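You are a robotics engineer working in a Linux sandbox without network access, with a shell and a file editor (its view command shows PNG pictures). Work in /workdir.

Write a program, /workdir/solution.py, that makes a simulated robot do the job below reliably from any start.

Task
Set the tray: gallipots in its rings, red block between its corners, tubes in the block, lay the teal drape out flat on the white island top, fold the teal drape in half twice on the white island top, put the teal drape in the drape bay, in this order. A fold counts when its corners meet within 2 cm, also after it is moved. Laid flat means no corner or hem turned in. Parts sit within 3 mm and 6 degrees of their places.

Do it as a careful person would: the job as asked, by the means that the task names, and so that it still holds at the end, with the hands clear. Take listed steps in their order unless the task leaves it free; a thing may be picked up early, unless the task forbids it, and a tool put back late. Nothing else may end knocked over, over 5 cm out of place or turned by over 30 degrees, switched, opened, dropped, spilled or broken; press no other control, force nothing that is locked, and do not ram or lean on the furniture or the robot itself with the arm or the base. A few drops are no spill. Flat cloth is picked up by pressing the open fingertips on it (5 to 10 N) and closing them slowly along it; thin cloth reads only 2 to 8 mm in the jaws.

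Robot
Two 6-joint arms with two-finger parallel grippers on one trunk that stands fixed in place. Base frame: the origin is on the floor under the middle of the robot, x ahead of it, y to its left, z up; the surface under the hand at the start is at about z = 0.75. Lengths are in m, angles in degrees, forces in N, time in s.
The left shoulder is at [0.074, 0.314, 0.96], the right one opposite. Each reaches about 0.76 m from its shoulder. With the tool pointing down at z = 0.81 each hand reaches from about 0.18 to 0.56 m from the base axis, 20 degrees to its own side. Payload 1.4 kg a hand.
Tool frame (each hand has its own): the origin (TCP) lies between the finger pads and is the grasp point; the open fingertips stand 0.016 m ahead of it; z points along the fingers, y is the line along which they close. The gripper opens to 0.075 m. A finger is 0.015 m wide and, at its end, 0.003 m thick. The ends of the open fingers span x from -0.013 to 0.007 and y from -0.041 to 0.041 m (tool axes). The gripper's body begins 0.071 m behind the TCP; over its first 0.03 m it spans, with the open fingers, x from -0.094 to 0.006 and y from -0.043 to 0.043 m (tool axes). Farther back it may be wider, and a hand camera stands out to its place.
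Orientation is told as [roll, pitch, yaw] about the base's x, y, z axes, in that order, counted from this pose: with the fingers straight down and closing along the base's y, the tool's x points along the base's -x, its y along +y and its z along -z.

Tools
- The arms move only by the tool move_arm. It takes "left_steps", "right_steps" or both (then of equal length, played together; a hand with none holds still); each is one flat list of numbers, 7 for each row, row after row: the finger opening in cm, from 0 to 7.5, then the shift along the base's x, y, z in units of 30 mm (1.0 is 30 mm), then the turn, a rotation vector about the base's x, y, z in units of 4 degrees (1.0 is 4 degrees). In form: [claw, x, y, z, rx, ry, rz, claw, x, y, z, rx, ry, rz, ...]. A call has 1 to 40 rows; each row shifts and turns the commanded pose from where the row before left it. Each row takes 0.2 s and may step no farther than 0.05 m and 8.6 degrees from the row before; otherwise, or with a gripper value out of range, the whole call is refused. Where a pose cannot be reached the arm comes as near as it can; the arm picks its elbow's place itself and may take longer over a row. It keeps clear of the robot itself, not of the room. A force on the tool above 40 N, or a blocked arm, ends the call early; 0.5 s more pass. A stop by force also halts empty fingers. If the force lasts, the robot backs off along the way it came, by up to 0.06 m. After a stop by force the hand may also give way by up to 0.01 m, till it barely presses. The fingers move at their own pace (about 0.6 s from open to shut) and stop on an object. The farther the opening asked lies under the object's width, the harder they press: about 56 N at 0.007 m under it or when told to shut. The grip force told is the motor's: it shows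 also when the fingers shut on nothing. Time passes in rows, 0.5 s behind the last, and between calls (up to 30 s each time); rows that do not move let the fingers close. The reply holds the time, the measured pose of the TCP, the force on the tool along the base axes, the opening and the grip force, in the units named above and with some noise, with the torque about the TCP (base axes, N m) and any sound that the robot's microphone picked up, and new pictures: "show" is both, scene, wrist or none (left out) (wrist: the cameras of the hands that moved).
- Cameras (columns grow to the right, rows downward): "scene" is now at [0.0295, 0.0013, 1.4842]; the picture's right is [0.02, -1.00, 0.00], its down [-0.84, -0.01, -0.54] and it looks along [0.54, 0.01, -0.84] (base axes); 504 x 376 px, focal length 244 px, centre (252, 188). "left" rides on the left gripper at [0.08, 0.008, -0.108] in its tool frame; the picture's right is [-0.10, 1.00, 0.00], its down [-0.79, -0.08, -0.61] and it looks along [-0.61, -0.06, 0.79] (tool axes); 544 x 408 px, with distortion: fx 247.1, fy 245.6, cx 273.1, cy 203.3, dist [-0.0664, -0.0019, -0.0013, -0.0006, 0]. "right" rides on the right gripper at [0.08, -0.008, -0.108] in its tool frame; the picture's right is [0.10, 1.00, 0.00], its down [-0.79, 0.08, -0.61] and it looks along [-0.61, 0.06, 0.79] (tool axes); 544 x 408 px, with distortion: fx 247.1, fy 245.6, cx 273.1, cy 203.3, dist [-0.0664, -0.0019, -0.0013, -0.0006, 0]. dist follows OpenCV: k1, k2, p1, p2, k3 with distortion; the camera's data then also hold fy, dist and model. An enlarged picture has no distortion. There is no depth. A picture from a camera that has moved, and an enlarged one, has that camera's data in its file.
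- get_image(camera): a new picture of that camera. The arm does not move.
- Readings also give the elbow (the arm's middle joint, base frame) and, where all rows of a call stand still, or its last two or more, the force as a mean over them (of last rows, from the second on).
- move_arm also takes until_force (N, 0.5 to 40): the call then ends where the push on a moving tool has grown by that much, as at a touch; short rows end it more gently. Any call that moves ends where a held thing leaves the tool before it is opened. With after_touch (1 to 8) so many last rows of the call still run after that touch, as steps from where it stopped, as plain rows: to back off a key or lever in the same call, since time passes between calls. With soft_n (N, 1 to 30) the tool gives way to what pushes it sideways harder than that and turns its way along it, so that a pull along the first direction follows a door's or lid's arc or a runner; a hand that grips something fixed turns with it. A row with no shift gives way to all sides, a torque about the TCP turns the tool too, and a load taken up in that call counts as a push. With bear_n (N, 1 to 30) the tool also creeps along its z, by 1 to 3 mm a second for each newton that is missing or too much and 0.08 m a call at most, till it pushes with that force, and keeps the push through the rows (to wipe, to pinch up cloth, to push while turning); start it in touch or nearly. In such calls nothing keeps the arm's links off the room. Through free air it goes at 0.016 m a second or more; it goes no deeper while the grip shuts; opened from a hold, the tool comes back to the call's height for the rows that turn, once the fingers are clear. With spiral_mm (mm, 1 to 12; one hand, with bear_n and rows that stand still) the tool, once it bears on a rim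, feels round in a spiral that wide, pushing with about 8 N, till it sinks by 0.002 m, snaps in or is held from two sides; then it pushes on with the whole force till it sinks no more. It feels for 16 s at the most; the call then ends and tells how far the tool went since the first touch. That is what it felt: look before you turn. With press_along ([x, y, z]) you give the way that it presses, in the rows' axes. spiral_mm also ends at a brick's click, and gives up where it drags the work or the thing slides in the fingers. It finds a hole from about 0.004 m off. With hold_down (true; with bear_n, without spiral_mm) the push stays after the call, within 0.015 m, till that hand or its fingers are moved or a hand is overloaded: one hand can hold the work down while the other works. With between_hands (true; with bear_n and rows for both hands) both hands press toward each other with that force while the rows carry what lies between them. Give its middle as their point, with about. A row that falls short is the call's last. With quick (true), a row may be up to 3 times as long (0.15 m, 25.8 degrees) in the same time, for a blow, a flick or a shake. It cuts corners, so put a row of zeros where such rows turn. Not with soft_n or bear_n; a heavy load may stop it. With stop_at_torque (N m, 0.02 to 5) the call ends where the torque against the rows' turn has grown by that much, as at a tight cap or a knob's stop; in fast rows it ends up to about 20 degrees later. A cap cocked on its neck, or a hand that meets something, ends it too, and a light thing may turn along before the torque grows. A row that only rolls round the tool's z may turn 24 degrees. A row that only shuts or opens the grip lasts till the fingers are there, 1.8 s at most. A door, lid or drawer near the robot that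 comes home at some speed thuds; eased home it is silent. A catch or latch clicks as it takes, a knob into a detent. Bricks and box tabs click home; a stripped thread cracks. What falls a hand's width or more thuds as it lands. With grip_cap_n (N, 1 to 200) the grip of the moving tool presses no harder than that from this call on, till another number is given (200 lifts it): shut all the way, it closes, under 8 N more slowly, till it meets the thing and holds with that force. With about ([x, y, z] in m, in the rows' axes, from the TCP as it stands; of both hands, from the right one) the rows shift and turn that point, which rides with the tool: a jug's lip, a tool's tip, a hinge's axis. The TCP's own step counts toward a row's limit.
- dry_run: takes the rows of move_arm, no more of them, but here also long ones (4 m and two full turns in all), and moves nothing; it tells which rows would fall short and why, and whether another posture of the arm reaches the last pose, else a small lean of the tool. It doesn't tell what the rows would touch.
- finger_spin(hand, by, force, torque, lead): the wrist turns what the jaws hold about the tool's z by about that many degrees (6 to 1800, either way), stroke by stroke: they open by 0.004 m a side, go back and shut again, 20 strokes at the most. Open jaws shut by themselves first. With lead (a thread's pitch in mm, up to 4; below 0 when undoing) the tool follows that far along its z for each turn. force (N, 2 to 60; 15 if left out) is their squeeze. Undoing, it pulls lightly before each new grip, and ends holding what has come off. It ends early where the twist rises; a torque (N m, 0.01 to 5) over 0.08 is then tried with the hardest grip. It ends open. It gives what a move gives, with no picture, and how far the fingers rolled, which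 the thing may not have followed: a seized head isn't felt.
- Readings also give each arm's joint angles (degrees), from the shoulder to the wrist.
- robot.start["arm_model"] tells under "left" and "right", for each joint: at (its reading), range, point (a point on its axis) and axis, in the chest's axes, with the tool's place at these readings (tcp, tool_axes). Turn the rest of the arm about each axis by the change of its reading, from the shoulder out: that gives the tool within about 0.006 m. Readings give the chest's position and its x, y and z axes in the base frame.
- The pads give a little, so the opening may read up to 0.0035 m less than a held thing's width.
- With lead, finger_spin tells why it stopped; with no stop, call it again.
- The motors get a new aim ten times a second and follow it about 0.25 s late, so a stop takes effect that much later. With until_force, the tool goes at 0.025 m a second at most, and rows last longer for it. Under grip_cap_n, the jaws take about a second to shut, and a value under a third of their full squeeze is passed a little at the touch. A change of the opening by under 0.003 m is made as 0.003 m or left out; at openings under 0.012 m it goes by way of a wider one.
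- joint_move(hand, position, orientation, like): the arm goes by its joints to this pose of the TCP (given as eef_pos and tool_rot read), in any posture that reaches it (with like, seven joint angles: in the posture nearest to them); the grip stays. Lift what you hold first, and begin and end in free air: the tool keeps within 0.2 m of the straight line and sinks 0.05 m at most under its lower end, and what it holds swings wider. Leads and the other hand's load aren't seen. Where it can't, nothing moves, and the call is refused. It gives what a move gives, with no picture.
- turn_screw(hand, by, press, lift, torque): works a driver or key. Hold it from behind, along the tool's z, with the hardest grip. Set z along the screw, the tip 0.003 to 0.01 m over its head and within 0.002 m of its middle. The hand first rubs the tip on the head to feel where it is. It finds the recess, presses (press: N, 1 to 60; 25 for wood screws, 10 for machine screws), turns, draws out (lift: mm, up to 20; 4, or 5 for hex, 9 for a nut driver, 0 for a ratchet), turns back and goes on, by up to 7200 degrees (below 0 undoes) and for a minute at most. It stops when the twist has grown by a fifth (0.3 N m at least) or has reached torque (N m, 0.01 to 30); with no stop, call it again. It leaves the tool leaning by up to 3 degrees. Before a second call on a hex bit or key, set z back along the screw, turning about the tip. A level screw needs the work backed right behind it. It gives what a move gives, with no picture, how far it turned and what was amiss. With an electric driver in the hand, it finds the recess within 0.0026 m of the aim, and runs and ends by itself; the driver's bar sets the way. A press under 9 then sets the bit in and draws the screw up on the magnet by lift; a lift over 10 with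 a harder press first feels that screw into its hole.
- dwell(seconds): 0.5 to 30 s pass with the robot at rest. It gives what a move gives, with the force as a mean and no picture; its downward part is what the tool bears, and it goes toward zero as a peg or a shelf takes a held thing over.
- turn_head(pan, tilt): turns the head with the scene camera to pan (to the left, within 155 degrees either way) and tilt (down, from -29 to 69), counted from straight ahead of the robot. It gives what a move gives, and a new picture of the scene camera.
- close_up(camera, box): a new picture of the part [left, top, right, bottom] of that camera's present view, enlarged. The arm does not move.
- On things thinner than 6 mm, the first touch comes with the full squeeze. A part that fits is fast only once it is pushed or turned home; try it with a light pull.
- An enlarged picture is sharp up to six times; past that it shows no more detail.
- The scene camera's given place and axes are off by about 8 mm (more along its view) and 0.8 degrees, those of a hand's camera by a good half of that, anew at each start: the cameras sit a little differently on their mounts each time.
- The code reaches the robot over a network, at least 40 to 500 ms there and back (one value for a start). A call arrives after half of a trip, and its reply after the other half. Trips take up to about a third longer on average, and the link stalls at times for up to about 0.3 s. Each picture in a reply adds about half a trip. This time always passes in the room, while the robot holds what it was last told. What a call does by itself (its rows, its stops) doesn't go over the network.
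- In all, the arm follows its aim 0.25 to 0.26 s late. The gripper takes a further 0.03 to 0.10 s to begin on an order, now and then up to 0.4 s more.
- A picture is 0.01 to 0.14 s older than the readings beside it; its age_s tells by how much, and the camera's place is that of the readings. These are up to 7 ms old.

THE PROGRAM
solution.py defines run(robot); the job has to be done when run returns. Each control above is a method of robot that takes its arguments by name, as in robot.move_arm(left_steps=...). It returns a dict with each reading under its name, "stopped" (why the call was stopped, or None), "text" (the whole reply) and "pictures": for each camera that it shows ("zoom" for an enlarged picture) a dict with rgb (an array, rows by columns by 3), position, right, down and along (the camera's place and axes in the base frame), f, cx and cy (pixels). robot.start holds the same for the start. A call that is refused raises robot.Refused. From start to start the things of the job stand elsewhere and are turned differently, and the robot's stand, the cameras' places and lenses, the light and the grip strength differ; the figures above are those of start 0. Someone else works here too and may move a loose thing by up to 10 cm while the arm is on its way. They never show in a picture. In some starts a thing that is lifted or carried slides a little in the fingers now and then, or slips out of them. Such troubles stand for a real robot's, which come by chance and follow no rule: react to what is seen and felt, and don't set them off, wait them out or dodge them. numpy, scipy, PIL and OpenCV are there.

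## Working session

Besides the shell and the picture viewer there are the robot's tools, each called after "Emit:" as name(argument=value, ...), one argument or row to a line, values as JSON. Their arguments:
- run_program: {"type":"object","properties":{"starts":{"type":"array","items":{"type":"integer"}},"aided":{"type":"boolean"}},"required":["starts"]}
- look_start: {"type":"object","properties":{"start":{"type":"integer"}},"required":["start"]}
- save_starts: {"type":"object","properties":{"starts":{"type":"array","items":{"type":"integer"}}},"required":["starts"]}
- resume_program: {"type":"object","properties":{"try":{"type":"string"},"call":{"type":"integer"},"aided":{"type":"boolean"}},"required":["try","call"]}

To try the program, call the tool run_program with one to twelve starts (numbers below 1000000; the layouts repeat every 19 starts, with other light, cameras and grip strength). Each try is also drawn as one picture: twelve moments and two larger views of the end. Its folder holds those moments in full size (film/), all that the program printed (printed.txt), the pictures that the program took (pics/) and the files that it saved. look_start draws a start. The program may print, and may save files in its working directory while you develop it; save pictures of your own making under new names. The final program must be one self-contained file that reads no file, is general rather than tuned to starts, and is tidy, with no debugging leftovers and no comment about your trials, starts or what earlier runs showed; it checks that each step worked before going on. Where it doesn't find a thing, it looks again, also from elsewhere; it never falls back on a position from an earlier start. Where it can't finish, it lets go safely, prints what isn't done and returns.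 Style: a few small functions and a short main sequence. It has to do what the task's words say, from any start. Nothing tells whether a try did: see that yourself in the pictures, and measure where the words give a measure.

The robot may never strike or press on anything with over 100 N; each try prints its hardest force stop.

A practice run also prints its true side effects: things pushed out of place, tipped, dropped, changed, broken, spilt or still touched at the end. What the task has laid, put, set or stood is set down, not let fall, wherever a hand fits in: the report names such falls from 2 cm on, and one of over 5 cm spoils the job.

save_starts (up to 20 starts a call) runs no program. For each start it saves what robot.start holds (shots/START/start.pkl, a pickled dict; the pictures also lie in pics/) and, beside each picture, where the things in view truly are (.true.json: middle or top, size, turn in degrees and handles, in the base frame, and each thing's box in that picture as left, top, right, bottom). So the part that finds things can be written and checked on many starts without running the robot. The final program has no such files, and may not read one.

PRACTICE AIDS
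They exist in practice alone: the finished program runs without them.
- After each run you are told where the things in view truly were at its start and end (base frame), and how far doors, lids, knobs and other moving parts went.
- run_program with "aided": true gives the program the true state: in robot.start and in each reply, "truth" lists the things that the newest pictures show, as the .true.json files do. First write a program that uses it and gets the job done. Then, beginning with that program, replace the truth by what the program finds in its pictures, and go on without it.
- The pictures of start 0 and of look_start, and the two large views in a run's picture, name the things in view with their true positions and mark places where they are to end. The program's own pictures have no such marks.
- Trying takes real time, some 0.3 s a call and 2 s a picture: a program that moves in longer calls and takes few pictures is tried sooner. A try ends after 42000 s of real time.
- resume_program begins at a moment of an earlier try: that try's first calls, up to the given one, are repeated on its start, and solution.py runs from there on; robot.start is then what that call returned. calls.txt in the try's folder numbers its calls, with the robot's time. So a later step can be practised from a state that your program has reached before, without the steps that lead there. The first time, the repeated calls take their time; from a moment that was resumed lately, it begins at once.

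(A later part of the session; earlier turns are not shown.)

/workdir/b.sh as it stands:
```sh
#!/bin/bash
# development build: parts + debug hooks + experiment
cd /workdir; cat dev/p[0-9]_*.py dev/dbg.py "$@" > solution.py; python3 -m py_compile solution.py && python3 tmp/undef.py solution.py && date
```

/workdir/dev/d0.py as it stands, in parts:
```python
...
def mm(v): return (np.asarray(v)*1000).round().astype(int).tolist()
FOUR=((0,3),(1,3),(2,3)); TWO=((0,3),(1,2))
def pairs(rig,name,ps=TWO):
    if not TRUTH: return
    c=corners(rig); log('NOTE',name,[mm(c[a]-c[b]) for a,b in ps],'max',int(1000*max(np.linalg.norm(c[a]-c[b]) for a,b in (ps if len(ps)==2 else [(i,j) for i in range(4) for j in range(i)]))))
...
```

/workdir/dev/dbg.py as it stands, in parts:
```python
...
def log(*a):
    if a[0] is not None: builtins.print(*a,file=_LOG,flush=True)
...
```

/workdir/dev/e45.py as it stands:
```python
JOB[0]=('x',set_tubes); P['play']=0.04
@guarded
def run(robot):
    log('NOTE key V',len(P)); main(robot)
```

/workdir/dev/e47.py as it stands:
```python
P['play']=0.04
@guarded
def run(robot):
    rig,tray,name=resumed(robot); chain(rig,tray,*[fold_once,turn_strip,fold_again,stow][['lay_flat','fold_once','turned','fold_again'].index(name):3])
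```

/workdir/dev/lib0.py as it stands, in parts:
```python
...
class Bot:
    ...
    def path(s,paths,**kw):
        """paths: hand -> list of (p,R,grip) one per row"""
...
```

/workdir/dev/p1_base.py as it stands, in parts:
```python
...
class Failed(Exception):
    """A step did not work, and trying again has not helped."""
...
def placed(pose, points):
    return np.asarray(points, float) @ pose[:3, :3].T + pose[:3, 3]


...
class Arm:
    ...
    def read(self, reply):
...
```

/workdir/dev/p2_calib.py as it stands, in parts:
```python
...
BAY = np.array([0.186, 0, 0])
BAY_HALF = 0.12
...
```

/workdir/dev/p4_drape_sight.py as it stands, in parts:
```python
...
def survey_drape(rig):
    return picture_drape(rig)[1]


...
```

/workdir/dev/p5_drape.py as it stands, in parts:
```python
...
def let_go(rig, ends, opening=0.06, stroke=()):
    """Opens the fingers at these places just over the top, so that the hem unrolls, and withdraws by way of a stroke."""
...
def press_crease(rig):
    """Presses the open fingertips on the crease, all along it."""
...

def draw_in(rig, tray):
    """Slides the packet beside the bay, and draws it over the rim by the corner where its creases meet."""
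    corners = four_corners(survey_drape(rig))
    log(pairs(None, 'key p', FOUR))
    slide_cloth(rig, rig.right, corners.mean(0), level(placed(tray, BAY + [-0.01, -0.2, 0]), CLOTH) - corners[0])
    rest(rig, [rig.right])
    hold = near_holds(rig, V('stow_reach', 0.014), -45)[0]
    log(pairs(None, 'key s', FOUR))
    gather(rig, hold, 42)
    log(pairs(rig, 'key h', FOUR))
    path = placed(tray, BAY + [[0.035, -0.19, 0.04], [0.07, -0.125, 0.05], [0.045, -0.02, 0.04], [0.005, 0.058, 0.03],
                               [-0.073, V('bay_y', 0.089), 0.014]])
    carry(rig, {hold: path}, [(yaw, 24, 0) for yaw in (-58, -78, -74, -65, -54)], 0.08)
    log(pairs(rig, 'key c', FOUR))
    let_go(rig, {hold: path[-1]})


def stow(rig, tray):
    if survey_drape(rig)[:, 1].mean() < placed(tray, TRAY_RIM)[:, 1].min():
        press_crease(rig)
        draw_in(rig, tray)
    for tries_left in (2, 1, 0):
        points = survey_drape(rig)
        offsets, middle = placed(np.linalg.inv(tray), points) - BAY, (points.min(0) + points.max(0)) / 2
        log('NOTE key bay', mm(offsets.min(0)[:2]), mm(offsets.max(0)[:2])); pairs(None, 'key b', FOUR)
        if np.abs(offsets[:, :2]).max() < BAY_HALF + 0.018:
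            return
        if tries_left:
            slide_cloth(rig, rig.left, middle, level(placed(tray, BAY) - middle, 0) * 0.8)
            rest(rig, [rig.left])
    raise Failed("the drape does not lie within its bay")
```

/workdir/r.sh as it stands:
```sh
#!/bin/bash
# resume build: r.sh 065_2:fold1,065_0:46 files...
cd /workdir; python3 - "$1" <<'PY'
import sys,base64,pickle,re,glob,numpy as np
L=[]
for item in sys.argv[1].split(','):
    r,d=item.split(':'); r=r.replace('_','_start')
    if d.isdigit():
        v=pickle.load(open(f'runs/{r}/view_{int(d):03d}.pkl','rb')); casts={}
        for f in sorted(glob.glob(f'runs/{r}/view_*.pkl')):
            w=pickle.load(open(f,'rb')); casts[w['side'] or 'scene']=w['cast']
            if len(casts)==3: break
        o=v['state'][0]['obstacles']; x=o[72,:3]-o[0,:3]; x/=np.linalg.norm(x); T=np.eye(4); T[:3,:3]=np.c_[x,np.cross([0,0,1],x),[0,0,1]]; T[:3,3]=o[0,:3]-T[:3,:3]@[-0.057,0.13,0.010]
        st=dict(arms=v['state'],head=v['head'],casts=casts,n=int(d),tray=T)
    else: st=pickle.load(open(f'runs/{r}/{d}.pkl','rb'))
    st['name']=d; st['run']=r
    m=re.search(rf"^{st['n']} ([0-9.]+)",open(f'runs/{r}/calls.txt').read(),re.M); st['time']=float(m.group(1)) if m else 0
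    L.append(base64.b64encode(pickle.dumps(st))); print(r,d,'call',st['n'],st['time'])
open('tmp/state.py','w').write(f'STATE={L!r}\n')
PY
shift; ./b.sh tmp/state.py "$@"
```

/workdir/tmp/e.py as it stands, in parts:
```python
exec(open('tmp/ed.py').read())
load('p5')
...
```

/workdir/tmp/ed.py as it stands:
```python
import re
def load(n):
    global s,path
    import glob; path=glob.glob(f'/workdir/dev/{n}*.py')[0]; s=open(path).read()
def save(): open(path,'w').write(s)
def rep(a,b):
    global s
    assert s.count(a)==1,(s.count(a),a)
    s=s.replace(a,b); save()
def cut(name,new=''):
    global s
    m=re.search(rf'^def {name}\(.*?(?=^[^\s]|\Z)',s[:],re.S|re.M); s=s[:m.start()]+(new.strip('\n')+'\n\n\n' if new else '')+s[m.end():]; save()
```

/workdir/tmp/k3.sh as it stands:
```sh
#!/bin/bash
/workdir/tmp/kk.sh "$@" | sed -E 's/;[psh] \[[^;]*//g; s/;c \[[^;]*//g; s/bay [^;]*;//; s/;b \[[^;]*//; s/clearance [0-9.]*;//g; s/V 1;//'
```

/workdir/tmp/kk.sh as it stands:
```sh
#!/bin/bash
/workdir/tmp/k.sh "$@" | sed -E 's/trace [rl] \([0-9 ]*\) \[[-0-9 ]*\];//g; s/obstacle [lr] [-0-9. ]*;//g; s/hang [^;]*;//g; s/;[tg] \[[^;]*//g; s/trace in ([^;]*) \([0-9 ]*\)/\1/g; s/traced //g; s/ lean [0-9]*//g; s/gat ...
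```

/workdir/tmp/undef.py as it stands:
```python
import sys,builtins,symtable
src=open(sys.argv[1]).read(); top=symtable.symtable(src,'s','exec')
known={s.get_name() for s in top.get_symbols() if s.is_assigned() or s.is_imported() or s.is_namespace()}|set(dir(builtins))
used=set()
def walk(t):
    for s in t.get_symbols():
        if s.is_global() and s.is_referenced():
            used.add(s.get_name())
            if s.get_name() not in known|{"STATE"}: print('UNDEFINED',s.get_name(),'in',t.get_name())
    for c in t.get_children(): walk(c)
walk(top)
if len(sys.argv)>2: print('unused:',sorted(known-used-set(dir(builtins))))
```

```bash
cd /workdir && grep -h "NOTE key\|FAILED\|NOTE stow" runs/14[56]_*/log.txt; grep -n "close_up" runs/146_*/log.txt | tail -5;  grep -n "close_up" runs/145_*/log.txt | tail -5
```

```text
NOTE key p [[5, -5, 2], [0, -16, 0], [-7, -21, 3]] max 22
NOTE key s [[5, -5, 2], [0, -16, 0], [-7, -21, 3]] max 22
NOTE key gather l 0.0026 lean 36 [17. 13.]
NOTE key h [[5, -5, 1], [0, -16, 0], [-8, -21, 3]] max 22
NOTE key c [[6, -2, 2], [0, -11, 1], [-13, -14, 5]] max 22
NOTE key bay [-114, -91] [120, 144]
NOTE key b [[6, -2, 2], [-1, -11, 1], [-13, -14, 5]] max 22
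NOTE key bay [-113, -101] [115, 144]
NOTE key b [[6, -1, 2], [-1, -10, 0], [-19, -22, 0]] max 32
NOTE key bay [-114, -101] [111, 144]
NOTE key b [[6, -1, 2], [-1, -11, 0], [-19, -23, 0]] max 33
NOTE FAILED Failed('the drape does not lie within its bay') [('run', 2050), ('run', 2097), ('chain', 2085), ('stow', 1902)]
NOTE key p [[5, -9, 2], [12, -4, 2], [2, 0, 7]] max 12
NOTE key s [[5, -9, 1], [13, -4, 2], [2, 0, 7]] max 13
NOTE key gather l 0.0027 lean 36 [14. 16.]
NOTE key h [[6, -9, 2], [13, -4, 2], [1, 0, 7]] max 13
NOTE key c [[5, -6, 2], [10, -2, 2], [-3, 3, 7]] max 14
NOTE key bay [-91, -70] [114, 149]
NOTE key b [[5, -6, 2], [11, -2, 2], [-3, 4, 7]] max 16
NOTE key bay [-90, -83] [112, 140]
NOTE key b [[5, -6, 2], [10, -3, 2], [-16, -20, 3]] max 31
NOTE key bay [-90, -97] [109, 138]
NOTE key b [[5, -6, 2], [4, -12, 2], [-26, -34, 4]] max 42
NOTE FAILED Failed('the drape does not lie within its bay') [('run', 2050), ('run', 2097), ('chain', 2085), ('stow', 1902)]
24:#236 close_up t=None {'camera': 'scene', 'box': [256, 174, 358, 250]}
34:#244 close_up t=None {'camera': 'scene', 'box': [237, 118, 323, 182]}
65:#266 close_up t=None {'camera': 'scene', 'box': [144, 143, 228, 206]}
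77:#275 close_up t=None {'camera': 'scene', 'box': [145, 143, 229, 206]}
89:#284 close_up t=None {'camera': 'scene', 'box': [147, 144, 233, 208]}
26:#252 close_up t=None {'camera': 'scene', 'box': [237, 175, 321, 238]}
36:#260 close_up t=None {'camera': 'scene', 'box': [207, 133, 291, 196]}
64:#279 close_up t=None {'camera': 'scene', 'box': [133, 153, 217, 216]}
76:#288 close_up t=None {'camera': 'scene', 'box': [134, 153, 218, 216]}
88:#297 close_up t=None {'camera': 'scene', 'box': [135, 153, 219, 216]}
```

```bash
cd /workdir && python3 - <<'E'
exec(open('tmp/ed.py').read()); load('p5')
cut('stow')
rep('''def draw_in(rig, tray):
    """Slides the packet beside the bay, and draws it over the rim by the corner where its creases meet."""
''','''def stow(rig, tray):
    """Slides the packet beside the bay, and draws it over the rim by the corner where its creases meet."""
    press_crease(rig)
''')
rep('''    let_go(rig, {hold: path[-1]})
''','''    let_go(rig, {hold: path[-1]})
    points = placed(np.linalg.inv(tray), survey_drape(rig)) - BAY
    log('NOTE key bay', mm(points.min(0)[:2]), mm(points.max(0)[:2])); pairs(None, 'key b', FOUR)
    if np.abs(points[:, :2]).max() > BAY_HALF + 0.025:
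        raise Failed("the drape does not lie within its bay")
''')
s=s.rstrip('\n')+'\n'; save()
E
tail -28 dev/p5_drape.py; ./r.sh 144_168:turned,144_165:turned dev/d0.py dev/e47.py
```

```text
    for start in (0, 0.025, 0.05, last):
        spot = left + along * (start + OPEN / 2 + 0.008)
        edge = sight_hem(points, spot, np.cross(UP, along))
        spot = (spot if edge is None else edge) + np.cross(UP, along) * 0.008
        lift_fingers(rig, [touch_cloth(rig, rig.right, spot, 8, opening=OPEN, yaw=heading(along) + 90)])
    rest(rig, [rig.right])


def stow(rig, tray):
    """Slides the packet beside the bay, and draws it over the rim by the corner where its creases meet."""
    press_crease(rig)
    corners = four_corners(survey_drape(rig))
    log(pairs(None, 'key p', FOUR))
    slide_cloth(rig, rig.right, corners.mean(0), level(placed(tray, BAY + [-0.01, -0.2, 0]), CLOTH) - corners[0])
    rest(rig, [rig.right])
    hold = near_holds(rig, V('stow_reach', 0.014), -45)[0]
    log(pairs(None, 'key s', FOUR))
    gather(rig, hold, 42)
    log(pairs(rig, 'key h', FOUR))
    path = placed(tray, BAY + [[0.035, -0.19, 0.04], [0.07, -0.125, 0.05], [0.045, -0.02, 0.04], [0.005, 0.058, 0.03],
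                               [-0.073, V('bay_y', 0.089), 0.014]])
    carry(rig, {hold: path}, [(yaw, 24, 0) for yaw in (-58, -78, -74, -65, -54)], 0.08)
    log(pairs(rig, 'key c', FOUR))
    let_go(rig, {hold: path[-1]})
    points = placed(np.linalg.inv(tray), survey_drape(rig)) - BAY
    log('NOTE key bay', mm(points.min(0)[:2]), mm(points.max(0)[:2])); pairs(None, 'key b', FOUR)
    if np.abs(points[:, :2]).max() > BAY_HALF + 0.025:
        raise Failed("the drape does not lie within its bay")
144_start168 turned call 113 261.2
144_start165 turned call 106 235.9
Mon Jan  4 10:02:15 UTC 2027
```

Emit:
resume_program(
  try="144_start168",
  call=113,
  aided=true,
)

```text
start 168: the program ran to its end; ended at 468 s after 111 calls; force stops 0; side effects: none; picture: runs/147_start168/film.png
truly, at the start (base frame, m): steel gallipot middle [0.262, 0.363, 0.765], turned -61.0 degrees; steel gallipot middle [0.371, 0.385, 0.765], turned -90.0 degrees; red tube block middle [0.444, 0.384, 0.764], turned -98.0 degrees; flushing tube middle [0.533, 0.353, 0.794], turned -83.0 degrees; flushing tube middle [0.577, 0.358, 0.794], turned -83.0 degrees; teal drape middle [0.407, -0.274, 0.756], its own corners [[0.333, -0.114, 0.751], [0.246, -0.456, 0.751], [0.464, -0.411, 0.751], [0.549, -0.084, 0.751]], 48% lying open; white island top top [0.475, -0.165, 0.75], turned -90.0 degrees; drape bay top [0.486, 0.18, 0.754], turned -90.0 degrees; transfer tray middle [0.428, 0.18, 0.76], turned -90.0 degrees; white tube stand middle [0.555, 0.356, 0.763], turned -83.0 degrees; island labels drawer middle [0.36, 0.115, 0.617], slid to 0.0 (shut 0.0, open 0.361)
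truly, at the end (base frame, m): steel gallipot middle [0.262, 0.363, 0.765], turned -61.0 degrees; steel gallipot middle [0.371, 0.385, 0.765], turned -90.0 degrees; red tube block middle [0.444, 0.384, 0.764], turned -98.0 degrees; flushing tube middle [0.533, 0.353, 0.794], turned -83.0 degrees; flushing tube middle [0.577, 0.358, 0.794], turned -83.0 degrees; teal drape middle [0.398, -0.185, 0.755], its own corners [[0.451, -0.3, 0.752], [0.453, -0.298, 0.753], [0.457, -0.297, 0.757], [0.446, -0.294, 0.751]], 28% lying open; white island top top [0.475, -0.165, 0.75], turned -90.0 degrees; drape bay top [0.486, 0.18, 0.754], turned -90.0 degrees; island denuding drawer middle [0.36, -0.495, 0.617], slid to 0.0 (shut 0.0, open 0.361); yellow carry incubator lid middle [0.329, -0.905, 0.913], turned to -0.0 degrees (shut 0.0, open 95.0); yellow carry incubator middle [0.34, -0.905, 0.838], turned 90.0 degrees
truly, parts that move: island labels drawer slides from 0 (shut) to 361 (open) mm: 0 at the start, 0 to 0 on the way, 0 at the end; island denuding drawer slides from 0 (shut) to 361 (open) mm: 0 at the start, 0 to 0 on the way, 0 at the end; yellow carry incubator lid turns from 0 (shut) to 95 (open) degrees: -0 at the start, -0 to -0 on the way, -0 at the end; island blocks drawer slides from 0 (shut) to 361 (open) mm: 0 at the start, 0 to 0 on the way, 0 at the end; island fourth cable flap turns from 0 (shut) to 95 (open) degrees: -0 at the start, -0 to -0 on the way, -0 at the end; island third cable flap turns from 0 (shut) to 95 (open) degrees: -0 at the start, -0 to -0 on the way, -0 at the end
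```

```bash
cd /workdir && tmp/k3.sh 147
```

```text
147_168: G 22 [11. 10.];[170 53 26];hem -3;r 26;[124 37 42];hem 19;l 22;reach [49 188 94];home [-6 -2];home [4 1];home [-5 4];home [0 -2];fold_again [5 -6 1,7 -4 2,11 -3 6] max 12;@224;
```

```bash
cd /workdir && ./b.sh dev/d0.py dev/e45.py
```

```text
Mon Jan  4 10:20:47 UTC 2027
```

Emit:
run_program(
  starts=[169,170,171,172,173,174,175,176,177,178,179,180],
  aided=true,
)

```text
start 169: the program ran to its end; ended at 470 s after 271 calls; force stops 0; side effects: none; picture: runs/148_start169/film.png
truly, at the start (base frame, m): steel gallipot middle [0.27, 0.384, 0.765], turned -102.0 degrees; steel gallipot middle [0.338, 0.396, 0.765], turned 77.0 degrees; red tube block middle [0.433, 0.363, 0.764], turned -89.0 degrees; flushing tube middle [0.504, 0.361, 0.794], turned -74.0 degrees; flushing tube middle [0.546, 0.373, 0.794], turned -74.0 degrees; teal drape middle [0.376, -0.252, 0.756], its own corners [[0.3, -0.092, 0.751], [0.216, -0.435, 0.751], [0.434, -0.387, 0.751], [0.516, -0.061, 0.751]], 48% lying open; white island top top [0.475, -0.165, 0.75], turned -90.0 degrees; drape bay top [0.486, 0.18, 0.754], turned -90.0 degrees; transfer tray middle [0.428, 0.18, 0.76], turned -90.0 degrees; white tube stand middle [0.525, 0.367, 0.763], turned -74.0 degrees; island labels drawer middle [0.36, 0.115, 0.617], slid to 0.0 (shut 0.0, open 0.361)
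truly, at the end (base frame, m): steel gallipot middle [0.27, 0.384, 0.765], turned -102.0 degrees; steel gallipot middle [0.338, 0.396, 0.765], turned 77.0 degrees; red tube block middle [0.433, 0.363, 0.764], turned -89.0 degrees; flushing tube middle [0.504, 0.361, 0.794], turned -74.0 degrees; flushing tube middle [0.546, 0.373, 0.794], turned -74.0 degrees; teal drape middle [0.491, 0.182, 0.759], its own corners [[0.586, 0.086, 0.757], [0.583, 0.083, 0.757], [0.569, 0.084, 0.76], [0.582, 0.089, 0.755]], 25% lying open; white island top top [0.475, -0.165, 0.75], turned -90.0 degrees; drape bay top [0.486, 0.18, 0.754], turned -90.0 degrees; island denuding drawer middle [0.36, -0.495, 0.617], slid to 0.0 (shut 0.0, open 0.361); yellow carry incubator lid middle [0.329, -0.905, 0.913], turned to -0.0 degrees (shut 0.0, open 95.0); white tube stand middle [0.525, 0.367, 0.763], turned -74.0 degrees; yellow carry incubator middle [0.34, -0.905, 0.838], turned 90.0 degrees
truly, parts that move: island labels drawer slides from 0 (shut) to 361 (open) mm: 0 at the start, 0 to 0 on the way, 0 at the end; island denuding drawer slides from 0 (shut) to 361 (open) mm: 0 at the start, 0 to 0 on the way, 0 at the end; yellow carry incubator lid turns from 0 (shut) to 95 (open) degrees: -0 at the start, -0 to -0 on the way, -0 at the end; island tissue drawer slides from 0 (shut) to 361 (open) mm: 0 at the start, 0 to 0 on the way, 0 at the end; island blocks drawer slides from 0 (shut) to 361 (open) mm: 0 at the start, 0 to 0 on the way, 0 at the end; island fourth cable flap turns from 0 (shut) to 95 (open) degrees: -0 at the start, -0 to -0 on the way, -0 at the end; island third cable flap turns from 0 (shut) to 95 (open) degrees: -0 at the start, -0 to -0 on the way, -0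 at the end

start 170: the program ran to its end; ended at 446 s after 261 calls; force stops 0; side effects: none; picture: runs/148_start170/film.png
truly, at the start (base frame, m): steel gallipot middle [0.264, 0.394, 0.765], turned 2.0 degrees; steel gallipot middle [0.339, 0.383, 0.765], turned -96.0 degrees; red tube block middle [0.463, 0.364, 0.764], turned -113.0 degrees; flushing tube middle [0.559, 0.379, 0.794], turned -73.0 degrees; flushing tube middle [0.601, 0.392, 0.794], turned -73.0 degrees; teal drape middle [0.411, -0.253, 0.756], its own corners [[0.267, -0.152, 0.751], [0.363, -0.491, 0.751], [0.529, -0.342, 0.751], [0.439, -0.018, 0.751]], 48% lying open; white island top top [0.475, -0.165, 0.75], turned -90.0 degrees; drape bay top [0.486, 0.18, 0.754], turned -90.0 degrees; transfer tray middle [0.428, 0.18, 0.76], turned -90.0 degrees; island labels drawer middle [0.36, 0.115, 0.617], slid to 0.0 (shut 0.0, open 0.361)
truly, at the end (base frame, m): steel gallipot middle [0.264, 0.394, 0.765], turned 2.0 degrees; steel gallipot middle [0.339, 0.383, 0.765], turned -96.0 degrees; red tube block middle [0.463, 0.364, 0.764], turned -113.0 degrees; flushing tube middle [0.559, 0.379, 0.794], turned -73.0 degrees; flushing tube middle [0.601, 0.392, 0.794], turned -73.0 degrees; teal drape middle [0.499, 0.2, 0.76], its own corners [[0.603, 0.113, 0.756], [0.6, 0.119, 0.758], [0.588, 0.113, 0.76], [0.598, 0.112, 0.755]], 25% lying open; white island top top [0.475, -0.165, 0.75], turned -90.0 degrees; drape bay top [0.486, 0.18, 0.754], turned -90.0 degrees; island denuding drawer middle [0.36, -0.495, 0.617], slid to 0.0 (shut 0.0, open 0.361); yellow carry incubator lid middle [0.329, -0.905, 0.913], turned to -0.0 degrees (shut 0.0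, open 95.0); yellow carry incubator middle [0.34, -0.905, 0.838], turned 90.0 degrees
truly, parts that move: island labels drawer slides from 0 (shut) to 361 (open) mm: 0 at the start, 0 to 0 on the way, 0 at the end; island denuding drawer slides from 0 (shut) to 361 (open) mm: 0 at the start, 0 to 0 on the way, 0 at the end; yellow carry incubator lid turns from 0 (shut) to 95 (open) degrees: -0 at the start, -0 to -0 on the way, -0 at the end; island tissue drawer slides from 0 (shut) to 361 (open) mm: 0 at the start, 0 to 0 on the way, 0 at the end; island blocks drawer slides from 0 (shut) to 361 (open) mm: 0 at the start, 0 to 0 on the way, 0 at the end; island third cable flap turns from 0 (shut) to 95 (open) degrees: -0 at the start, -0 to -0 on the way, -0 at the end; island fourth cable flap turns from 0 (shut) to 95 (open) degrees: -0 at the start, -0 to -0 on the way, -0 at the end

start 171: the program ran to its end; ended at 435 s after 259 calls; force stops 0; side effects: none; picture: runs/148_start171/film.png
truly, at the start (base frame, m): steel gallipot middle [0.287, 0.375, 0.765], turned -32.0 degrees; steel gallipot middle [0.36, 0.375, 0.765], turned -90.0 degrees; red tube block middle [0.425, 0.362, 0.764], turned -100.0 degrees; flushing tube middle [0.519, 0.37, 0.794], turned -107.0 degrees; flushing tube middle [0.561, 0.357, 0.794], turned -107.0 degrees; teal drape middle [0.434, -0.245, 0.756], its own corners [[0.354, -0.088, 0.751], [0.28, -0.433, 0.751], [0.496, -0.38, 0.751], [0.569, -0.05, 0.751]], 48% lying open; white island top top [0.475, -0.165, 0.75], turned -90.0 degrees; drape bay top [0.486, 0.18, 0.754], turned -90.0 degrees; transfer tray middle [0.428, 0.18, 0.76], turned -90.0 degrees; white tube stand middle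 [0.54, 0.363, 0.763], turned -107.0 degrees; island labels drawer middle [0.36, 0.115, 0.617], slid to 0.0 (shut 0.0, open 0.361)
truly, at the end (base frame, m): steel gallipot middle [0.287, 0.375, 0.765], turned -32.0 degrees; steel gallipot middle [0.36, 0.375, 0.765], turned -90.0 degrees; red tube block middle [0.425, 0.362, 0.764], turned -100.0 degrees; flushing tube middle [0.519, 0.37, 0.794], turned -107.0 degrees; flushing tube middle [0.561, 0.357, 0.794], turned -107.0 degrees; teal drape middle [0.486, 0.182, 0.759], its own corners [[0.571, 0.082, 0.756], [0.57, 0.076, 0.758], [0.561, 0.077, 0.76], [0.567, 0.081, 0.755]], 25% lying open; white island top top [0.475, -0.165, 0.75], turned -90.0 degrees; drape bay top [0.486, 0.18, 0.754], turned -90.0 degrees; island denuding drawer middle [0.36, -0.495, 0.617], slid to 0.0 (shut 0.0, open 0.361); yellow carry incubator lid middle [0.329, -0.905, 0.913], turned to -0.0 degrees (shut 0.0, open 95.0); yellow carry incubator middle [0.34, -0.905, 0.838], turned 90.0 degrees; white tube stand middle [0.54, 0.363, 0.763], turned -107.0 degrees; yellow carry incubator power switch middle [0.472, -0.843, 0.807], turned to -11.0 degrees (shut -11.0, open 11.0)
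truly, parts that move: island labels drawer slides from 0 (shut) to 361 (open) mm: 0 at the start, 0 to 0 on the way, 0 at the end; island denuding drawer slides from 0 (shut) to 361 (open) mm: 0 at the start, 0 to 0 on the way, 0 at the end; yellow carry incubator lid turns from 0 (shut) to 95 (open) degrees: -0 at the start, -0 to -0 on the way, -0 at the end; island tissue drawer slides from 0 (shut) to 361 (open) mm: 0 at the start, 0 to 0 on the way, 0 at the end; yellow carry incubator power switch turns from -11 (shut) to 11 (open) degrees: -11 at the start, -11 to -11 on the way, -11 at the end; island fourth cable flap turns from 0 (shut) to 95 (open) degrees: -0 at the start, -0 to -0 on the way, -0 at the end; island blocks drawer slides from 0 (shut) to 361 (open) mm: 0 at the start, 0 to 0 on the way, 0 at the end; island third cable flap turns from 0 (shut) to 95 (open) degrees: -0 at the start, -0 to -0 on the way, -0 at the end

start 172: the program ran to its end; ended at 507 s after 254 calls; force stops 0; side effects: none; picture: runs/148_start172/film.png
truly, at the start (base frame, m): steel gallipot middle [0.282, 0.377, 0.765], turned 84.0 degrees; steel gallipot middle [0.344, 0.351, 0.765], turned -84.0 degrees; red tube block middle [0.429, 0.376, 0.764], turned -93.0 degrees; flushing tube middle [0.496, 0.386, 0.794], turned -88.0 degrees; flushing tube middle [0.54, 0.387, 0.794], turned -88.0 degrees; teal drape middle [0.413, -0.225, 0.756], its own corners [[0.325, -0.072, 0.751], [0.269, -0.42, 0.751], [0.482, -0.356, 0.751], [0.538, -0.023, 0.752]], 47% lying open; white island top top [0.475, -0.165, 0.75], turned -90.0 degrees; drape bay top [0.486, 0.18, 0.754], turned -90.0 degrees; transfer tray middle [0.428, 0.18, 0.76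], turned -90.0 degrees; white tube stand middle [0.518, 0.387, 0.763], turned -88.0 degrees; island labels drawer middle [0.36, 0.115, 0.617], slid to 0.0 (shut 0.0, open 0.361)
truly, at the end (base frame, m): steel gallipot middle [0.282, 0.377, 0.765], turned 84.0 degrees; steel gallipot middle [0.344, 0.351, 0.765], turned -84.0 degrees; red tube block middle [0.429, 0.376, 0.764], turned -93.0 degrees; flushing tube middle [0.496, 0.386, 0.794], turned -88.0 degrees; flushing tube middle [0.54, 0.387, 0.794], turned -88.0 degrees; teal drape middle [0.48, 0.178, 0.759], its own corners [[0.563, 0.074, 0.757], [0.565, 0.074, 0.758], [0.555, 0.076, 0.76], [0.559, 0.077, 0.755]], 25% lying open; white island top top [0.475, -0.165, 0.75], turned -90.0 degrees; drape bay top [0.486, 0.18, 0.754], turned -90.0 degrees; island denuding drawer middle [0.36, -0.495, 0.617], slid to 0.0 (shut 0.0, open 0.361); yellow carry incubator lid middle [0.329, -0.905, 0.913], turned to -0.0 degrees (shut 0.0, open 95.0); white tube stand middle [0.518, 0.387, 0.763], turned -88.0 degrees; yellow carry incubator middle [0.34, -0.905, 0.838], turned 90.0 degrees; yellow carry incubator power switch middle [0.472, -0.843, 0.807], turned to -11.0 degrees (shut -11.0, open 11.0)
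truly, parts that move: island labels drawer slides from 0 (shut) to 361 (open) mm: 0 at the start, 0 to 0 on the way, 0 at the end; island denuding drawer slides from 0 (shut) to 361 (open) mm: 0 at the start, 0 to 0 on the way, 0 at the end; yellow carry incubator lid turns from 0 (shut) to 95 (open) degrees: -0 at the start, -0 to -0 on the way, -0 at the end; island tissue drawer slides from 0 (shut) to 361 (open) mm: 0 at the start, 0 to 0 on the way, 0 at the end; island blocks drawer slides from 0 (shut) to 361 (open) mm: 0 at the start, 0 to 0 on the way, 0 at the end; yellow carry incubator power switch turns from -11 (shut) to 11 (open) degrees: -11 at the start, -11 to -11 on the way, -11 at the end; island fourth cable flap turns from 0 (shut) to 95 (open) degrees: -0 at the start, -0 to -0 on the way, -0 at the end; island third cable flap turns from 0 (shut) to 95 (open) degrees: -0 at the start, -0 to -0 on the way, -0 at the end

start 173: the program ran to its end; ended at 527 s after 287 calls; force stops 0; side effects: none; picture: runs/148_start173/film.png
truly, at the start (base frame, m): steel gallipot middle [0.286, 0.352, 0.765], turned -104.0 degrees; steel gallipot middle [0.37, 0.327, 0.765], turned -84.0 degrees; red tube block middle [0.484, 0.326, 0.764], turned -111.0 degrees; flushing tube middle [0.573, 0.314, 0.794], turned -62.0 degrees; flushing tube middle [0.612, 0.335, 0.794], turned -62.0 degrees; teal drape middle [0.353, -0.274, 0.756], its own corners [[0.236, -0.142, 0.751], [0.249, -0.494, 0.751], [0.446, -0.39, 0.751], [0.435, -0.053, 0.751]], 48% lying open; white island top top [0.475, -0.215, 0.75], turned -90.0 degrees; drape bay top [0.486, 0.13, 0.754], turned -90.0 degrees; transfer tray middle [0.428, 0.13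, 0.76], turned -90.0 degrees; island labels drawer middle [0.36, 0.065, 0.617], slid to 0.0 (shut 0.0, open 0.361)
truly, at the end (base frame, m): steel gallipot middle [0.286, 0.352, 0.765], turned -104.0 degrees; steel gallipot middle [0.37, 0.327, 0.765], turned -84.0 degrees; red tube block middle [0.484, 0.326, 0.764], turned -111.0 degrees; flushing tube middle [0.573, 0.314, 0.794], turned -62.0 degrees; flushing tube middle [0.612, 0.335, 0.794], turned -62.0 degrees; teal drape middle [0.489, 0.121, 0.76], its own corners [[0.575, 0.026, 0.757], [0.572, 0.009, 0.755], [0.563, 0.014, 0.761], [0.57, 0.029, 0.755]], 26% lying open; white island top top [0.475, -0.215, 0.75], turned -90.0 degrees; drape bay top [0.486, 0.13, 0.754], turned -90.0 degrees; island denuding drawer middle [0.36, -0.545, 0.617], slid to 0.0 (shut 0.0, open 0.361)
truly, parts that move: island labels drawer slides from 0 (shut) to 361 (open) mm: 0 at the start, 0 to 0 on the way, 0 at the end; island denuding drawer slides from 0 (shut) to 361 (open) mm: 0 at the start, 0 to 0 on the way, 0 at the end; yellow carry incubator lid turns from 0 (shut) to 95 (open) degrees: -0 at the start, -0 to -0 on the way, -0 at the end; island tissue drawer slides from 0 (shut) to 361 (open) mm: 0 at the start, 0 to 0 on the way, 0 at the end; island blocks drawer slides from 0 (shut) to 361 (open) mm: 0 at the start, 0 to 0 on the way, 0 at the end; island fourth cable flap turns from 0 (shut) to 95 (open) degrees: -0 at the start, -0 to -0 on the way, -0 at the end; island third cable flap turns from 0 (shut) to 95 (open) degrees: -0 at the start, -0 to -0 on the way, -0 at the end

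start 174: the program ran to its end; ended at 615 s after 281 calls; force stops 0; side effects: none; picture: runs/148_start174/film.png
truly, at the start (base frame, m): steel gallipot middle [0.314, 0.423, 0.765], turned 122.0 degrees; steel gallipot middle [0.399, 0.449, 0.765], turned -63.0 degrees; red tube block middle [0.531, 0.421, 0.764], turned -99.0 degrees; flushing tube middle [0.629, 0.447, 0.794], turned -86.0 degrees; flushing tube middle [0.673, 0.45, 0.794], turned -86.0 degrees; teal drape middle [0.429, -0.178, 0.756], its own corners [[0.363, -0.015, 0.751], [0.259, -0.352, 0.751], [0.479, -0.318, 0.751], [0.58, 0.004, 0.751]], 47% lying open; white island top top [0.525, -0.115, 0.75], turned -90.0 degrees; drape bay top [0.536, 0.23, 0.754], turned -90.0 degrees; transfer tray middle [0.478, 0.23, 0.76], turned -90.0 degrees; island labels drawer middle [0.41, 0.165, 0.617], slid to 0.0 (shut 0.0, open 0.361)
truly, at the end (base frame, m): steel gallipot middle [0.314, 0.423, 0.765], turned 122.0 degrees; steel gallipot middle [0.399, 0.449, 0.765], turned -63.0 degrees; red tube block middle [0.531, 0.421, 0.764], turned -99.0 degrees; flushing tube middle [0.629, 0.447, 0.794], turned -86.0 degrees; flushing tube middle [0.673, 0.45, 0.794], turned -86.0 degrees; teal drape middle [0.532, 0.245, 0.761], its own corners [[0.626, 0.146, 0.757], [0.613, 0.148, 0.758], [0.608, 0.153, 0.761], [0.618, 0.14, 0.755]], 25% lying open; white island top top [0.525, -0.115, 0.75], turned -90.0 degrees; drape bay top [0.536, 0.23, 0.754], turned -90.0 degrees; yellow carry incubator lid middle [0.379, -0.855, 0.913], turned to -0.0 degrees (shut 0.0, open 95.0); yellow carry incubator middle [0.39, -0.855, 0.838], turned 90.0 degrees; island denuding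 drawer middle [0.41, -0.445, 0.617], slid to 0.0 (shut 0.0, open 0.361); yellow carry incubator power switch middle [0.522, -0.793, 0.807], turned to -11.0 degrees (shut -11.0, open 11.0); transfer tray middle [0.478, 0.23, 0.76], turned -90.0 degrees
truly, parts that move: island labels drawer slides from 0 (shut) to 361 (open) mm: 0 at the start, 0 to 0 on the way, 0 at the end; island denuding drawer slides from 0 (shut) to 361 (open) mm: 0 at the start, 0 to 0 on the way, 0 at the end; yellow carry incubator lid turns from 0 (shut) to 95 (open) degrees: -0 at the start, -0 to -0 on the way, -0 at the end; island tissue drawer slides from 0 (shut) to 361 (open) mm: 0 at the start, 0 to 0 on the way, 0 at the end; island blocks drawer slides from 0 (shut) to 361 (open) mm: 0 at the start, 0 to 0 on the way, 0 at the end; yellow carry incubator power switch turns from -11 (shut) to 11 (open) degrees: -11 at the start, -11 to -11 on the way, -11 at the end; island fourth cable flap turns from 0 (shut) to 95 (open) degrees: -0 at the start, -0 to -0 on the way, -0 at the end; island third cable flap turns from 0 (shut) to 95 (open) degrees: -0 at the start, -0 to -0 on the way, -0 at the end

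start 175: the program ran to its end; ended at 487 s after 266 calls; force stops 0; side effects: none; picture: runs/148_start175/film.png
truly, at the start (base frame, m): steel gallipot middle [0.306, 0.308, 0.765], turned -158.0 degrees; steel gallipot middle [0.438, 0.328, 0.765], turned -105.0 degrees; red tube block middle [0.497, 0.331, 0.764], turned -91.0 degrees; flushing tube middle [0.553, 0.345, 0.794], turned -90.0 degrees; flushing tube middle [0.597, 0.345, 0.794], turned -90.0 degrees; teal drape middle [0.443, -0.259, 0.756], its own corners [[0.305, -0.148, 0.751], [0.378, -0.493, 0.751], [0.554, -0.357, 0.751], [0.486, -0.026, 0.751]], 47% lying open; white island top top [0.525, -0.215, 0.75], turned -90.0 degrees; drape bay top [0.536, 0.13, 0.754], turned -90.0 degrees; transfer tray middle [0.478, 0.13, 0.76], turned -90.0 degrees; island labels drawer middle [0.41, 0.065, 0.617], slid to 0.0 (shut 0.0, open 0.361); white tube stand middle [0.575, 0.345, 0.763], turned -90.0 degrees
truly, at the end (base frame, m): steel gallipot middle [0.306, 0.308, 0.765], turned -158.0 degrees; steel gallipot middle [0.438, 0.328, 0.765], turned -105.0 degrees; red tube block middle [0.497, 0.331, 0.764], turned -91.0 degrees; flushing tube middle [0.553, 0.345, 0.794], turned -90.0 degrees; flushing tube middle [0.597, 0.345, 0.794], turned -90.0 degrees; teal drape middle [0.547, 0.129, 0.759], its own corners [[0.636, 0.031, 0.757], [0.639, 0.033, 0.757], [0.629, 0.033, 0.76], [0.636, 0.038, 0.755]], 26% lying open; white island top top [0.525, -0.215, 0.75], turned -90.0 degrees; drape bay top [0.536, 0.13, 0.754], turned -90.0 degrees; island denuding drawer middle [0.41, -0.545, 0.617], slid to 0.0 (shut 0.0, open 0.361)
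truly, parts that move: island labels drawer slides from 0 (shut) to 361 (open) mm: 0 at the start, 0 to 0 on the way, 0 at the end; island denuding drawer slides from 0 (shut) to 361 (open) mm: 0 at the start, 0 to 0 on the way, 0 at the end; island tissue drawer slides from 0 (shut) to 361 (open) mm: 0 at the start, 0 to 0 on the way, 0 at the end; island blocks drawer slides from 0 (shut) to 361 (open) mm: 0 at the start, 0 to 0 on the way, 0 at the end; island fourth cable flap turns from 0 (shut) to 95 (open) degrees: -0 at the start, -0 to -0 on the way, -0 at the end; island third cable flap turns from 0 (shut) to 95 (open) degrees: -0 at the start, -0 to -0 on the way, -0 at the end

start 176: the program ran to its end; ended at 508 s after 262 calls; force stops 0; side effects: none; picture: runs/148_start176/film.png
truly, at the start (base frame, m): steel gallipot middle [0.297, 0.436, 0.765], turned -108.0 degrees; steel gallipot middle [0.391, 0.409, 0.765], turned -100.0 degrees; red tube block middle [0.505, 0.425, 0.764], turned -90.0 degrees; flushing tube middle [0.578, 0.427, 0.794], turned -68.0 degrees; flushing tube middle [0.619, 0.443, 0.794], turned -68.0 degrees; teal drape middle [0.461, -0.187, 0.756], its own corners [[0.399, -0.021, 0.751], [0.286, -0.355, 0.751], [0.508, -0.327, 0.751], [0.617, -0.009, 0.751]], 48% lying open; white island top top [0.525, -0.115, 0.75], turned -90.0 degrees; drape bay top [0.536, 0.23, 0.754], turned -90.0 degrees; transfer tray middle [0.478, 0.23, 0.76], turned -90.0 degrees; white tube stand middle [0.599, 0.435, 0.763], turned -68.0 degrees; island labels drawer middle [0.41, 0.165, 0.617], slid to 0.0 (shut 0.0, open 0.361)
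truly, at the end (base frame, m): steel gallipot middle [0.297, 0.436, 0.765], turned -108.0 degrees; steel gallipot middle [0.391, 0.409, 0.765], turned -100.0 degrees; red tube block middle [0.505, 0.425, 0.764], turned -90.0 degrees; flushing tube middle [0.578, 0.427, 0.794], turned -68.0 degrees; flushing tube middle [0.619, 0.443, 0.794], turned -68.0 degrees; teal drape middle [0.532, 0.232, 0.76], its own corners [[0.613, 0.126, 0.757], [0.616, 0.13, 0.757], [0.604, 0.126, 0.76], [0.61, 0.126, 0.755]], 25% lying open; white island top top [0.525, -0.115, 0.75], turned -90.0 degrees; drape bay top [0.536, 0.23, 0.754], turned -90.0 degrees; yellow carry incubator lid middle [0.379, -0.855, 0.913], turned to -0.0 degrees (shut 0.0, open 95.0); island denuding drawer middle [0.41, -0.445, 0.617], slid to 0.0 (shut 0.0, open 0.361); yellow carry incubator middle [0.39, -0.855, 0.838], turned 90.0 degrees; yellow carry incubator power switch middle [0.522, -0.793, 0.807], turned to -11.0 degrees (shut -11.0, open 11.0)
truly, parts that move: island labels drawer slides from 0 (shut) to 361 (open) mm: 0 at the start, 0 to 0 on the way, 0 at the end; island denuding drawer slides from 0 (shut) to 361 (open) mm: 0 at the start, 0 to 0 on the way, 0 at the end; yellow carry incubator lid turns from 0 (shut) to 95 (open) degrees: -0 at the start, -0 to -0 on the way, -0 at the end; island tissue drawer slides from 0 (shut) to 361 (open) mm: 0 at the start, 0 to 0 on the way, 0 at the end; island fourth cable flap turns from 0 (shut) to 95 (open) degrees: -0 at the start, -0 to -0 on the way, -0 at the end; island blocks drawer slides from 0 (shut) to 361 (open) mm: 0 at the start, 0 to 0 on the way, 0 at the end; island third cable flap turns from 0 (shut) to 95 (open) degrees: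 -0 at the start, -0 to -0 on the way, -0 at the end; yellow carry incubator latch turns from 0 (shut) to 90 (open) degrees: 0 at the start, 0 to 0 on the way, 0 at the end

start 177: the program ran to its end; ended at 459 s after 259 calls; force stops 0; side effects: none; picture: runs/148_start177/film.png
truly, at the start (base frame, m): steel gallipot middle [0.335, 0.45, 0.765], turned -66.0 degrees; steel gallipot middle [0.407, 0.444, 0.765], turned -100.0 degrees; red tube block middle [0.478, 0.443, 0.764], turned -91.0 degrees; flushing tube middle [0.542, 0.437, 0.794], turned -93.0 degrees; flushing tube middle [0.586, 0.435, 0.794], turned -93.0 degrees; teal drape middle [0.432, -0.176, 0.756], its own corners [[0.348, -0.021, 0.751], [0.283, -0.368, 0.751], [0.497, -0.309, 0.751], [0.562, 0.022, 0.751]], 48% lying open; white island top top [0.525, -0.115, 0.75], turned -90.0 degrees; drape bay top [0.536, 0.23, 0.754], turned -90.0 degrees; transfer tray middle [0.478, 0.23, 0.76], turned -90.0 degrees; island labels drawer middle [0.41, 0.165, 0.617], slid to 0.0 (shut 0.0, open 0.361); white tube stand middle [0.564, 0.436, 0.763], turned -93.0 degrees
truly, at the end (base frame, m): steel gallipot middle [0.335, 0.45, 0.765], turned -66.0 degrees; steel gallipot middle [0.407, 0.444, 0.765], turned -100.0 degrees; red tube block middle [0.478, 0.443, 0.764], turned -91.0 degrees; flushing tube middle [0.542, 0.437, 0.794], turned -93.0 degrees; flushing tube middle [0.586, 0.435, 0.794], turned -93.0 degrees; teal drape middle [0.542, 0.228, 0.759], its own corners [[0.627, 0.128, 0.757], [0.631, 0.128, 0.758], [0.619, 0.123, 0.76], [0.623, 0.132, 0.755]], 26% lying open; white island top top [0.525, -0.115, 0.75], turned -90.0 degrees; drape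 bay top [0.536, 0.23, 0.754], turned -90.0 degrees; yellow carry incubator lid middle [0.379, -0.855, 0.913], turned to -0.0 degrees (shut 0.0, open 95.0); island denuding drawer middle [0.41, -0.445, 0.617], slid to 0.0 (shut 0.0, open 0.361); yellow carry incubator middle [0.39, -0.855, 0.838], turned 90.0 degrees; white tube stand middle [0.564, 0.436, 0.763], turned -93.0 degrees
truly, parts that move: island labels drawer slides from 0 (shut) to 361 (open) mm: 0 at the start, 0 to 0 on the way, 0 at the end; yellow carry incubator lid turns from 0 (shut) to 95 (open) degrees: -0 at the start, -0 to -0 on the way, -0 at the end; island denuding drawer slides from 0 (shut) to 361 (open) mm: 0 at the start, 0 to 0 on the way, 0 at the end; island tissue drawer slides from 0 (shut) to 361 (open) mm: 0 at the start, 0 to 0 on the way, 0 at the end; island blocks drawer slides from 0 (shut) to 361 (open) mm: 0 at the start, 0 to 0 on the way, 0 at the end; island fourth cable flap turns from 0 (shut) to 95 (open) degrees: -0 at the start, -0 to -0 on the way, -0 at the end; island third cable flap turns from 0 (shut) to 95 (open) degrees: -0 at the start, -0 to -0 on the way, -0 at the end

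start 178: the program ran to its end; ended at 435 s after 254 calls; force stops 0; side effects: none; picture: runs/148_start178/film.png
truly, at the start (base frame, m): steel gallipot middle [0.292, 0.447, 0.765], turned -98.0 degrees; steel gallipot middle [0.354, 0.402, 0.765], turned -90.0 degrees; red tube block middle [0.469, 0.431, 0.764], turned -92.0 degrees; flushing tube middle [0.595, 0.449, 0.794], turned -102.0 degrees; flushing tube middle [0.638, 0.44, 0.794], turned -102.0 degrees; teal drape middle [0.428, -0.198, 0.756], its own corners [[0.322, -0.057, 0.751], [0.308, -0.41, 0.751], [0.512, -0.32, 0.751], [0.527, 0.017, 0.751]], 47% lying open; white island top top [0.525, -0.115, 0.75], turned -90.0 degrees; drape bay top [0.536, 0.23, 0.754], turned -90.0 degrees; transfer tray middle [0.478, 0.23, 0.76], turned -90.0 degrees; island labels drawer middle [0.41, 0.165, 0.617], slid to 0.0 (shut 0.0, open 0.361)
truly, at the end (base frame, m): steel gallipot middle [0.292, 0.447, 0.765], turned -98.0 degrees; steel gallipot middle [0.354, 0.402, 0.765], turned -90.0 degrees; red tube block middle [0.469, 0.431, 0.764], turned -92.0 degrees; flushing tube middle [0.595, 0.449, 0.794], turned -102.0 degrees; flushing tube middle [0.638, 0.44, 0.794], turned -102.0 degrees; teal drape middle [0.542, 0.235, 0.76], its own corners [[0.632, 0.136, 0.757], [0.635, 0.144, 0.757], [0.621, 0.135, 0.762], [0.629, 0.137, 0.755]], 26% lying open; white island top top [0.525, -0.115, 0.75], turned -90.0 degrees; drape bay top [0.536, 0.23, 0.754], turned -90.0 degrees; yellow carry incubator lid middle [0.379, -0.855, 0.913], turned to -0.0 degrees (shut 0.0, open 95.0); island denuding drawer middle [0.41, -0.445, 0.617], slid to 0.0 (shut 0.0, open 0.361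); yellow carry incubator middle [0.39, -0.855, 0.838], turned 90.0 degrees
truly, parts that move: island labels drawer slides from 0 (shut) to 361 (open) mm: 0 at the start, 0 to 0 on the way, 0 at the end; island denuding drawer slides from 0 (shut) to 361 (open) mm: 0 at the start, 0 to 0 on the way, 0 at the end; yellow carry incubator lid turns from 0 (shut) to 95 (open) degrees: -0 at the start, -0 to -0 on the way, -0 at the end; island tissue drawer slides from 0 (shut) to 361 (open) mm: 0 at the start, 0 to 0 on the way, 0 at the end; island blocks drawer slides from 0 (shut) to 361 (open) mm: 0 at the start, 0 to 0 on the way, 0 at the end; island fourth cable flap turns from 0 (shut) to 95 (open) degrees: -0 at the start, -0 to -0 on the way, -0 at the end; island third cable flap turns from 0 (shut) to 95 (open) degrees: -0 at the start, -0 to -0 on the way, -0 at the end

start 179: the program ran to its end; ended at 286 s after 144 calls; force stops 0; side effects: none; picture: runs/148_start179/film.png
truly, at the start (base frame, m): steel gallipot middle [0.248, 0.361, 0.765], turned -91.0 degrees; steel gallipot middle [0.371, 0.371, 0.765], turned -70.0 degrees; red tube block middle [0.494, 0.393, 0.764], turned -120.0 degrees; flushing tube middle [0.58, 0.377, 0.794], turned -67.0 degrees; flushing tube middle [0.621, 0.395, 0.794], turned -67.0 degrees; teal drape middle [0.418, -0.247, 0.756], its own corners [[0.322, -0.099, 0.751], [0.283, -0.45, 0.751], [0.492, -0.375, 0.751], [0.533, -0.041, 0.751]], 48% lying open; white island top top [0.475, -0.165, 0.75], turned -90.0 degrees; drape bay top [0.486, 0.18, 0.754], turned -90.0 degrees; transfer tray middle [0.428, 0.18, 0.76], turned -90.0 degrees; island labels drawer middle [0.36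, 0.115, 0.617], slid to 0.0 (shut 0.0, open 0.361); white tube stand middle [0.6, 0.386, 0.763], turned -67.0 degrees
truly, at the end (base frame, m): steel gallipot middle [0.248, 0.361, 0.765], turned -91.0 degrees; steel gallipot middle [0.371, 0.371, 0.765], turned -70.0 degrees; red tube block middle [0.494, 0.393, 0.764], turned -120.0 degrees; flushing tube middle [0.58, 0.377, 0.794], turned -67.0 degrees; flushing tube middle [0.621, 0.395, 0.794], turned -67.0 degrees; teal drape middle [0.469, -0.161, 0.751], its own corners [[0.284, 0.009, 0.751], [0.264, -0.334, 0.751], [0.676, -0.333, 0.751], [0.663, 0.024, 0.751]], 100% lying open; white island top top [0.475, -0.165, 0.75], turned -90.0 degrees; drape bay top [0.486, 0.18, 0.754], turned -90.0 degrees; island denuding drawer middle [0.36, -0.495, 0.617], slid to 0.0 (shut 0.0, open 0.361); yellow carry incubator lid middle [0.329, -0.905, 0.913], turned to -0.0 degrees (shut 0.0, open 95.0); yellow carry incubator middle [0.34, -0.905, 0.838], turned 90.0 degrees
truly, parts that move: island labels drawer slides from 0 (shut) to 361 (open) mm: 0 at the start, 0 to 0 on the way, 0 at the end; island denuding drawer slides from 0 (shut) to 361 (open) mm: 0 at the start, 0 to 0 on the way, 0 at the end; yellow carry incubator lid turns from 0 (shut) to 95 (open) degrees: -0 at the start, -0 to -0 on the way, -0 at the end; island tissue drawer slides from 0 (shut) to 361 (open) mm: 0 at the start, 0 to 0 on the way, 0 at the end; island blocks drawer slides from 0 (shut) to 361 (open) mm: 0 at the start, 0 to 0 on the way, 0 at the end
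Stopped because the drape would not lie flat. Not done: lay the drape out flat, fold the drape in half, turn it for the second fold, fold it in half again, put the drape in its bay.

start 180: the program ran to its end; ended at 451 s after 266 calls; force stops 0; side effects: none; picture: runs/148_start180/film.png
truly, at the start (base frame, m): steel gallipot middle [0.295, 0.306, 0.765], turned -78.0 degrees; steel gallipot middle [0.361, 0.283, 0.765], turned -91.0 degrees; red tube block middle [0.435, 0.279, 0.764], turned -99.0 degrees; flushing tube middle [0.529, 0.255, 0.794], turned -75.0 degrees; flushing tube middle [0.571, 0.266, 0.794], turned -75.0 degrees; teal drape middle [0.462, -0.344, 0.756], its own corners [[0.314, -0.248, 0.751], [0.423, -0.584, 0.751], [0.583, -0.43, 0.751], [0.482, -0.108, 0.751]], 48% lying open; white island top top [0.475, -0.265, 0.75], turned -90.0 degrees; drape bay top [0.486, 0.08, 0.754], turned -90.0 degrees; transfer tray middle [0.428, 0.08, 0.76], turned -90.0 degrees; island labels drawer middle [0.36, 0.015, 0.617], slid to 0.0 (shut 0.0, open 0.361); white tube stand middle [0.55, 0.261, 0.763], turned -75.0 degrees
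truly, at the end (base frame, m): steel gallipot middle [0.295, 0.306, 0.765], turned -78.0 degrees; steel gallipot middle [0.361, 0.283, 0.765], turned -91.0 degrees; red tube block middle [0.435, 0.279, 0.764], turned -99.0 degrees; flushing tube middle [0.529, 0.255, 0.794], turned -75.0 degrees; flushing tube middle [0.571, 0.266, 0.794], turned -75.0 degrees; teal drape middle [0.489, 0.09, 0.76], its own corners [[0.578, -0.015, 0.757], [0.58, -0.005, 0.758], [0.561, 0.001, 0.761], [0.574, -0.014, 0.755]], 25% lying open; white island top top [0.475, -0.265, 0.75], turned -90.0 degrees; drape bay top [0.486, 0.08, 0.754], turned -90.0 degrees; island denuding drawer middle [0.36, -0.595, 0.617], slid to 0.0 (shut 0.0, open 0.361)
truly, parts that move: island labels drawer slides from 0 (shut) to 361 (open) mm: 0 at the start, 0 to 0 on the way, 0 at the end; island denuding drawer slides from 0 (shut) to 361 (open) mm: 0 at the start, 0 to 0 on the way, 0 at the end; island tissue drawer slides from 0 (shut) to 361 (open) mm: 0 at the start, 0 to 0 on the way, 0 at the end; island third cable flap turns from 0 (shut) to 95 (open) degrees: -0 at the start, -0 to -0 on the way, -0 at the end; island blocks drawer slides from 0 (shut) to 361 (open) mm: 0 at the start, 0 to 0 on the way, 0 at the end; island fourth cable flap turns from 0 (shut) to 95 (open) degrees: -0 at the start, -0 to -0 on the way, -0 at the end
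```

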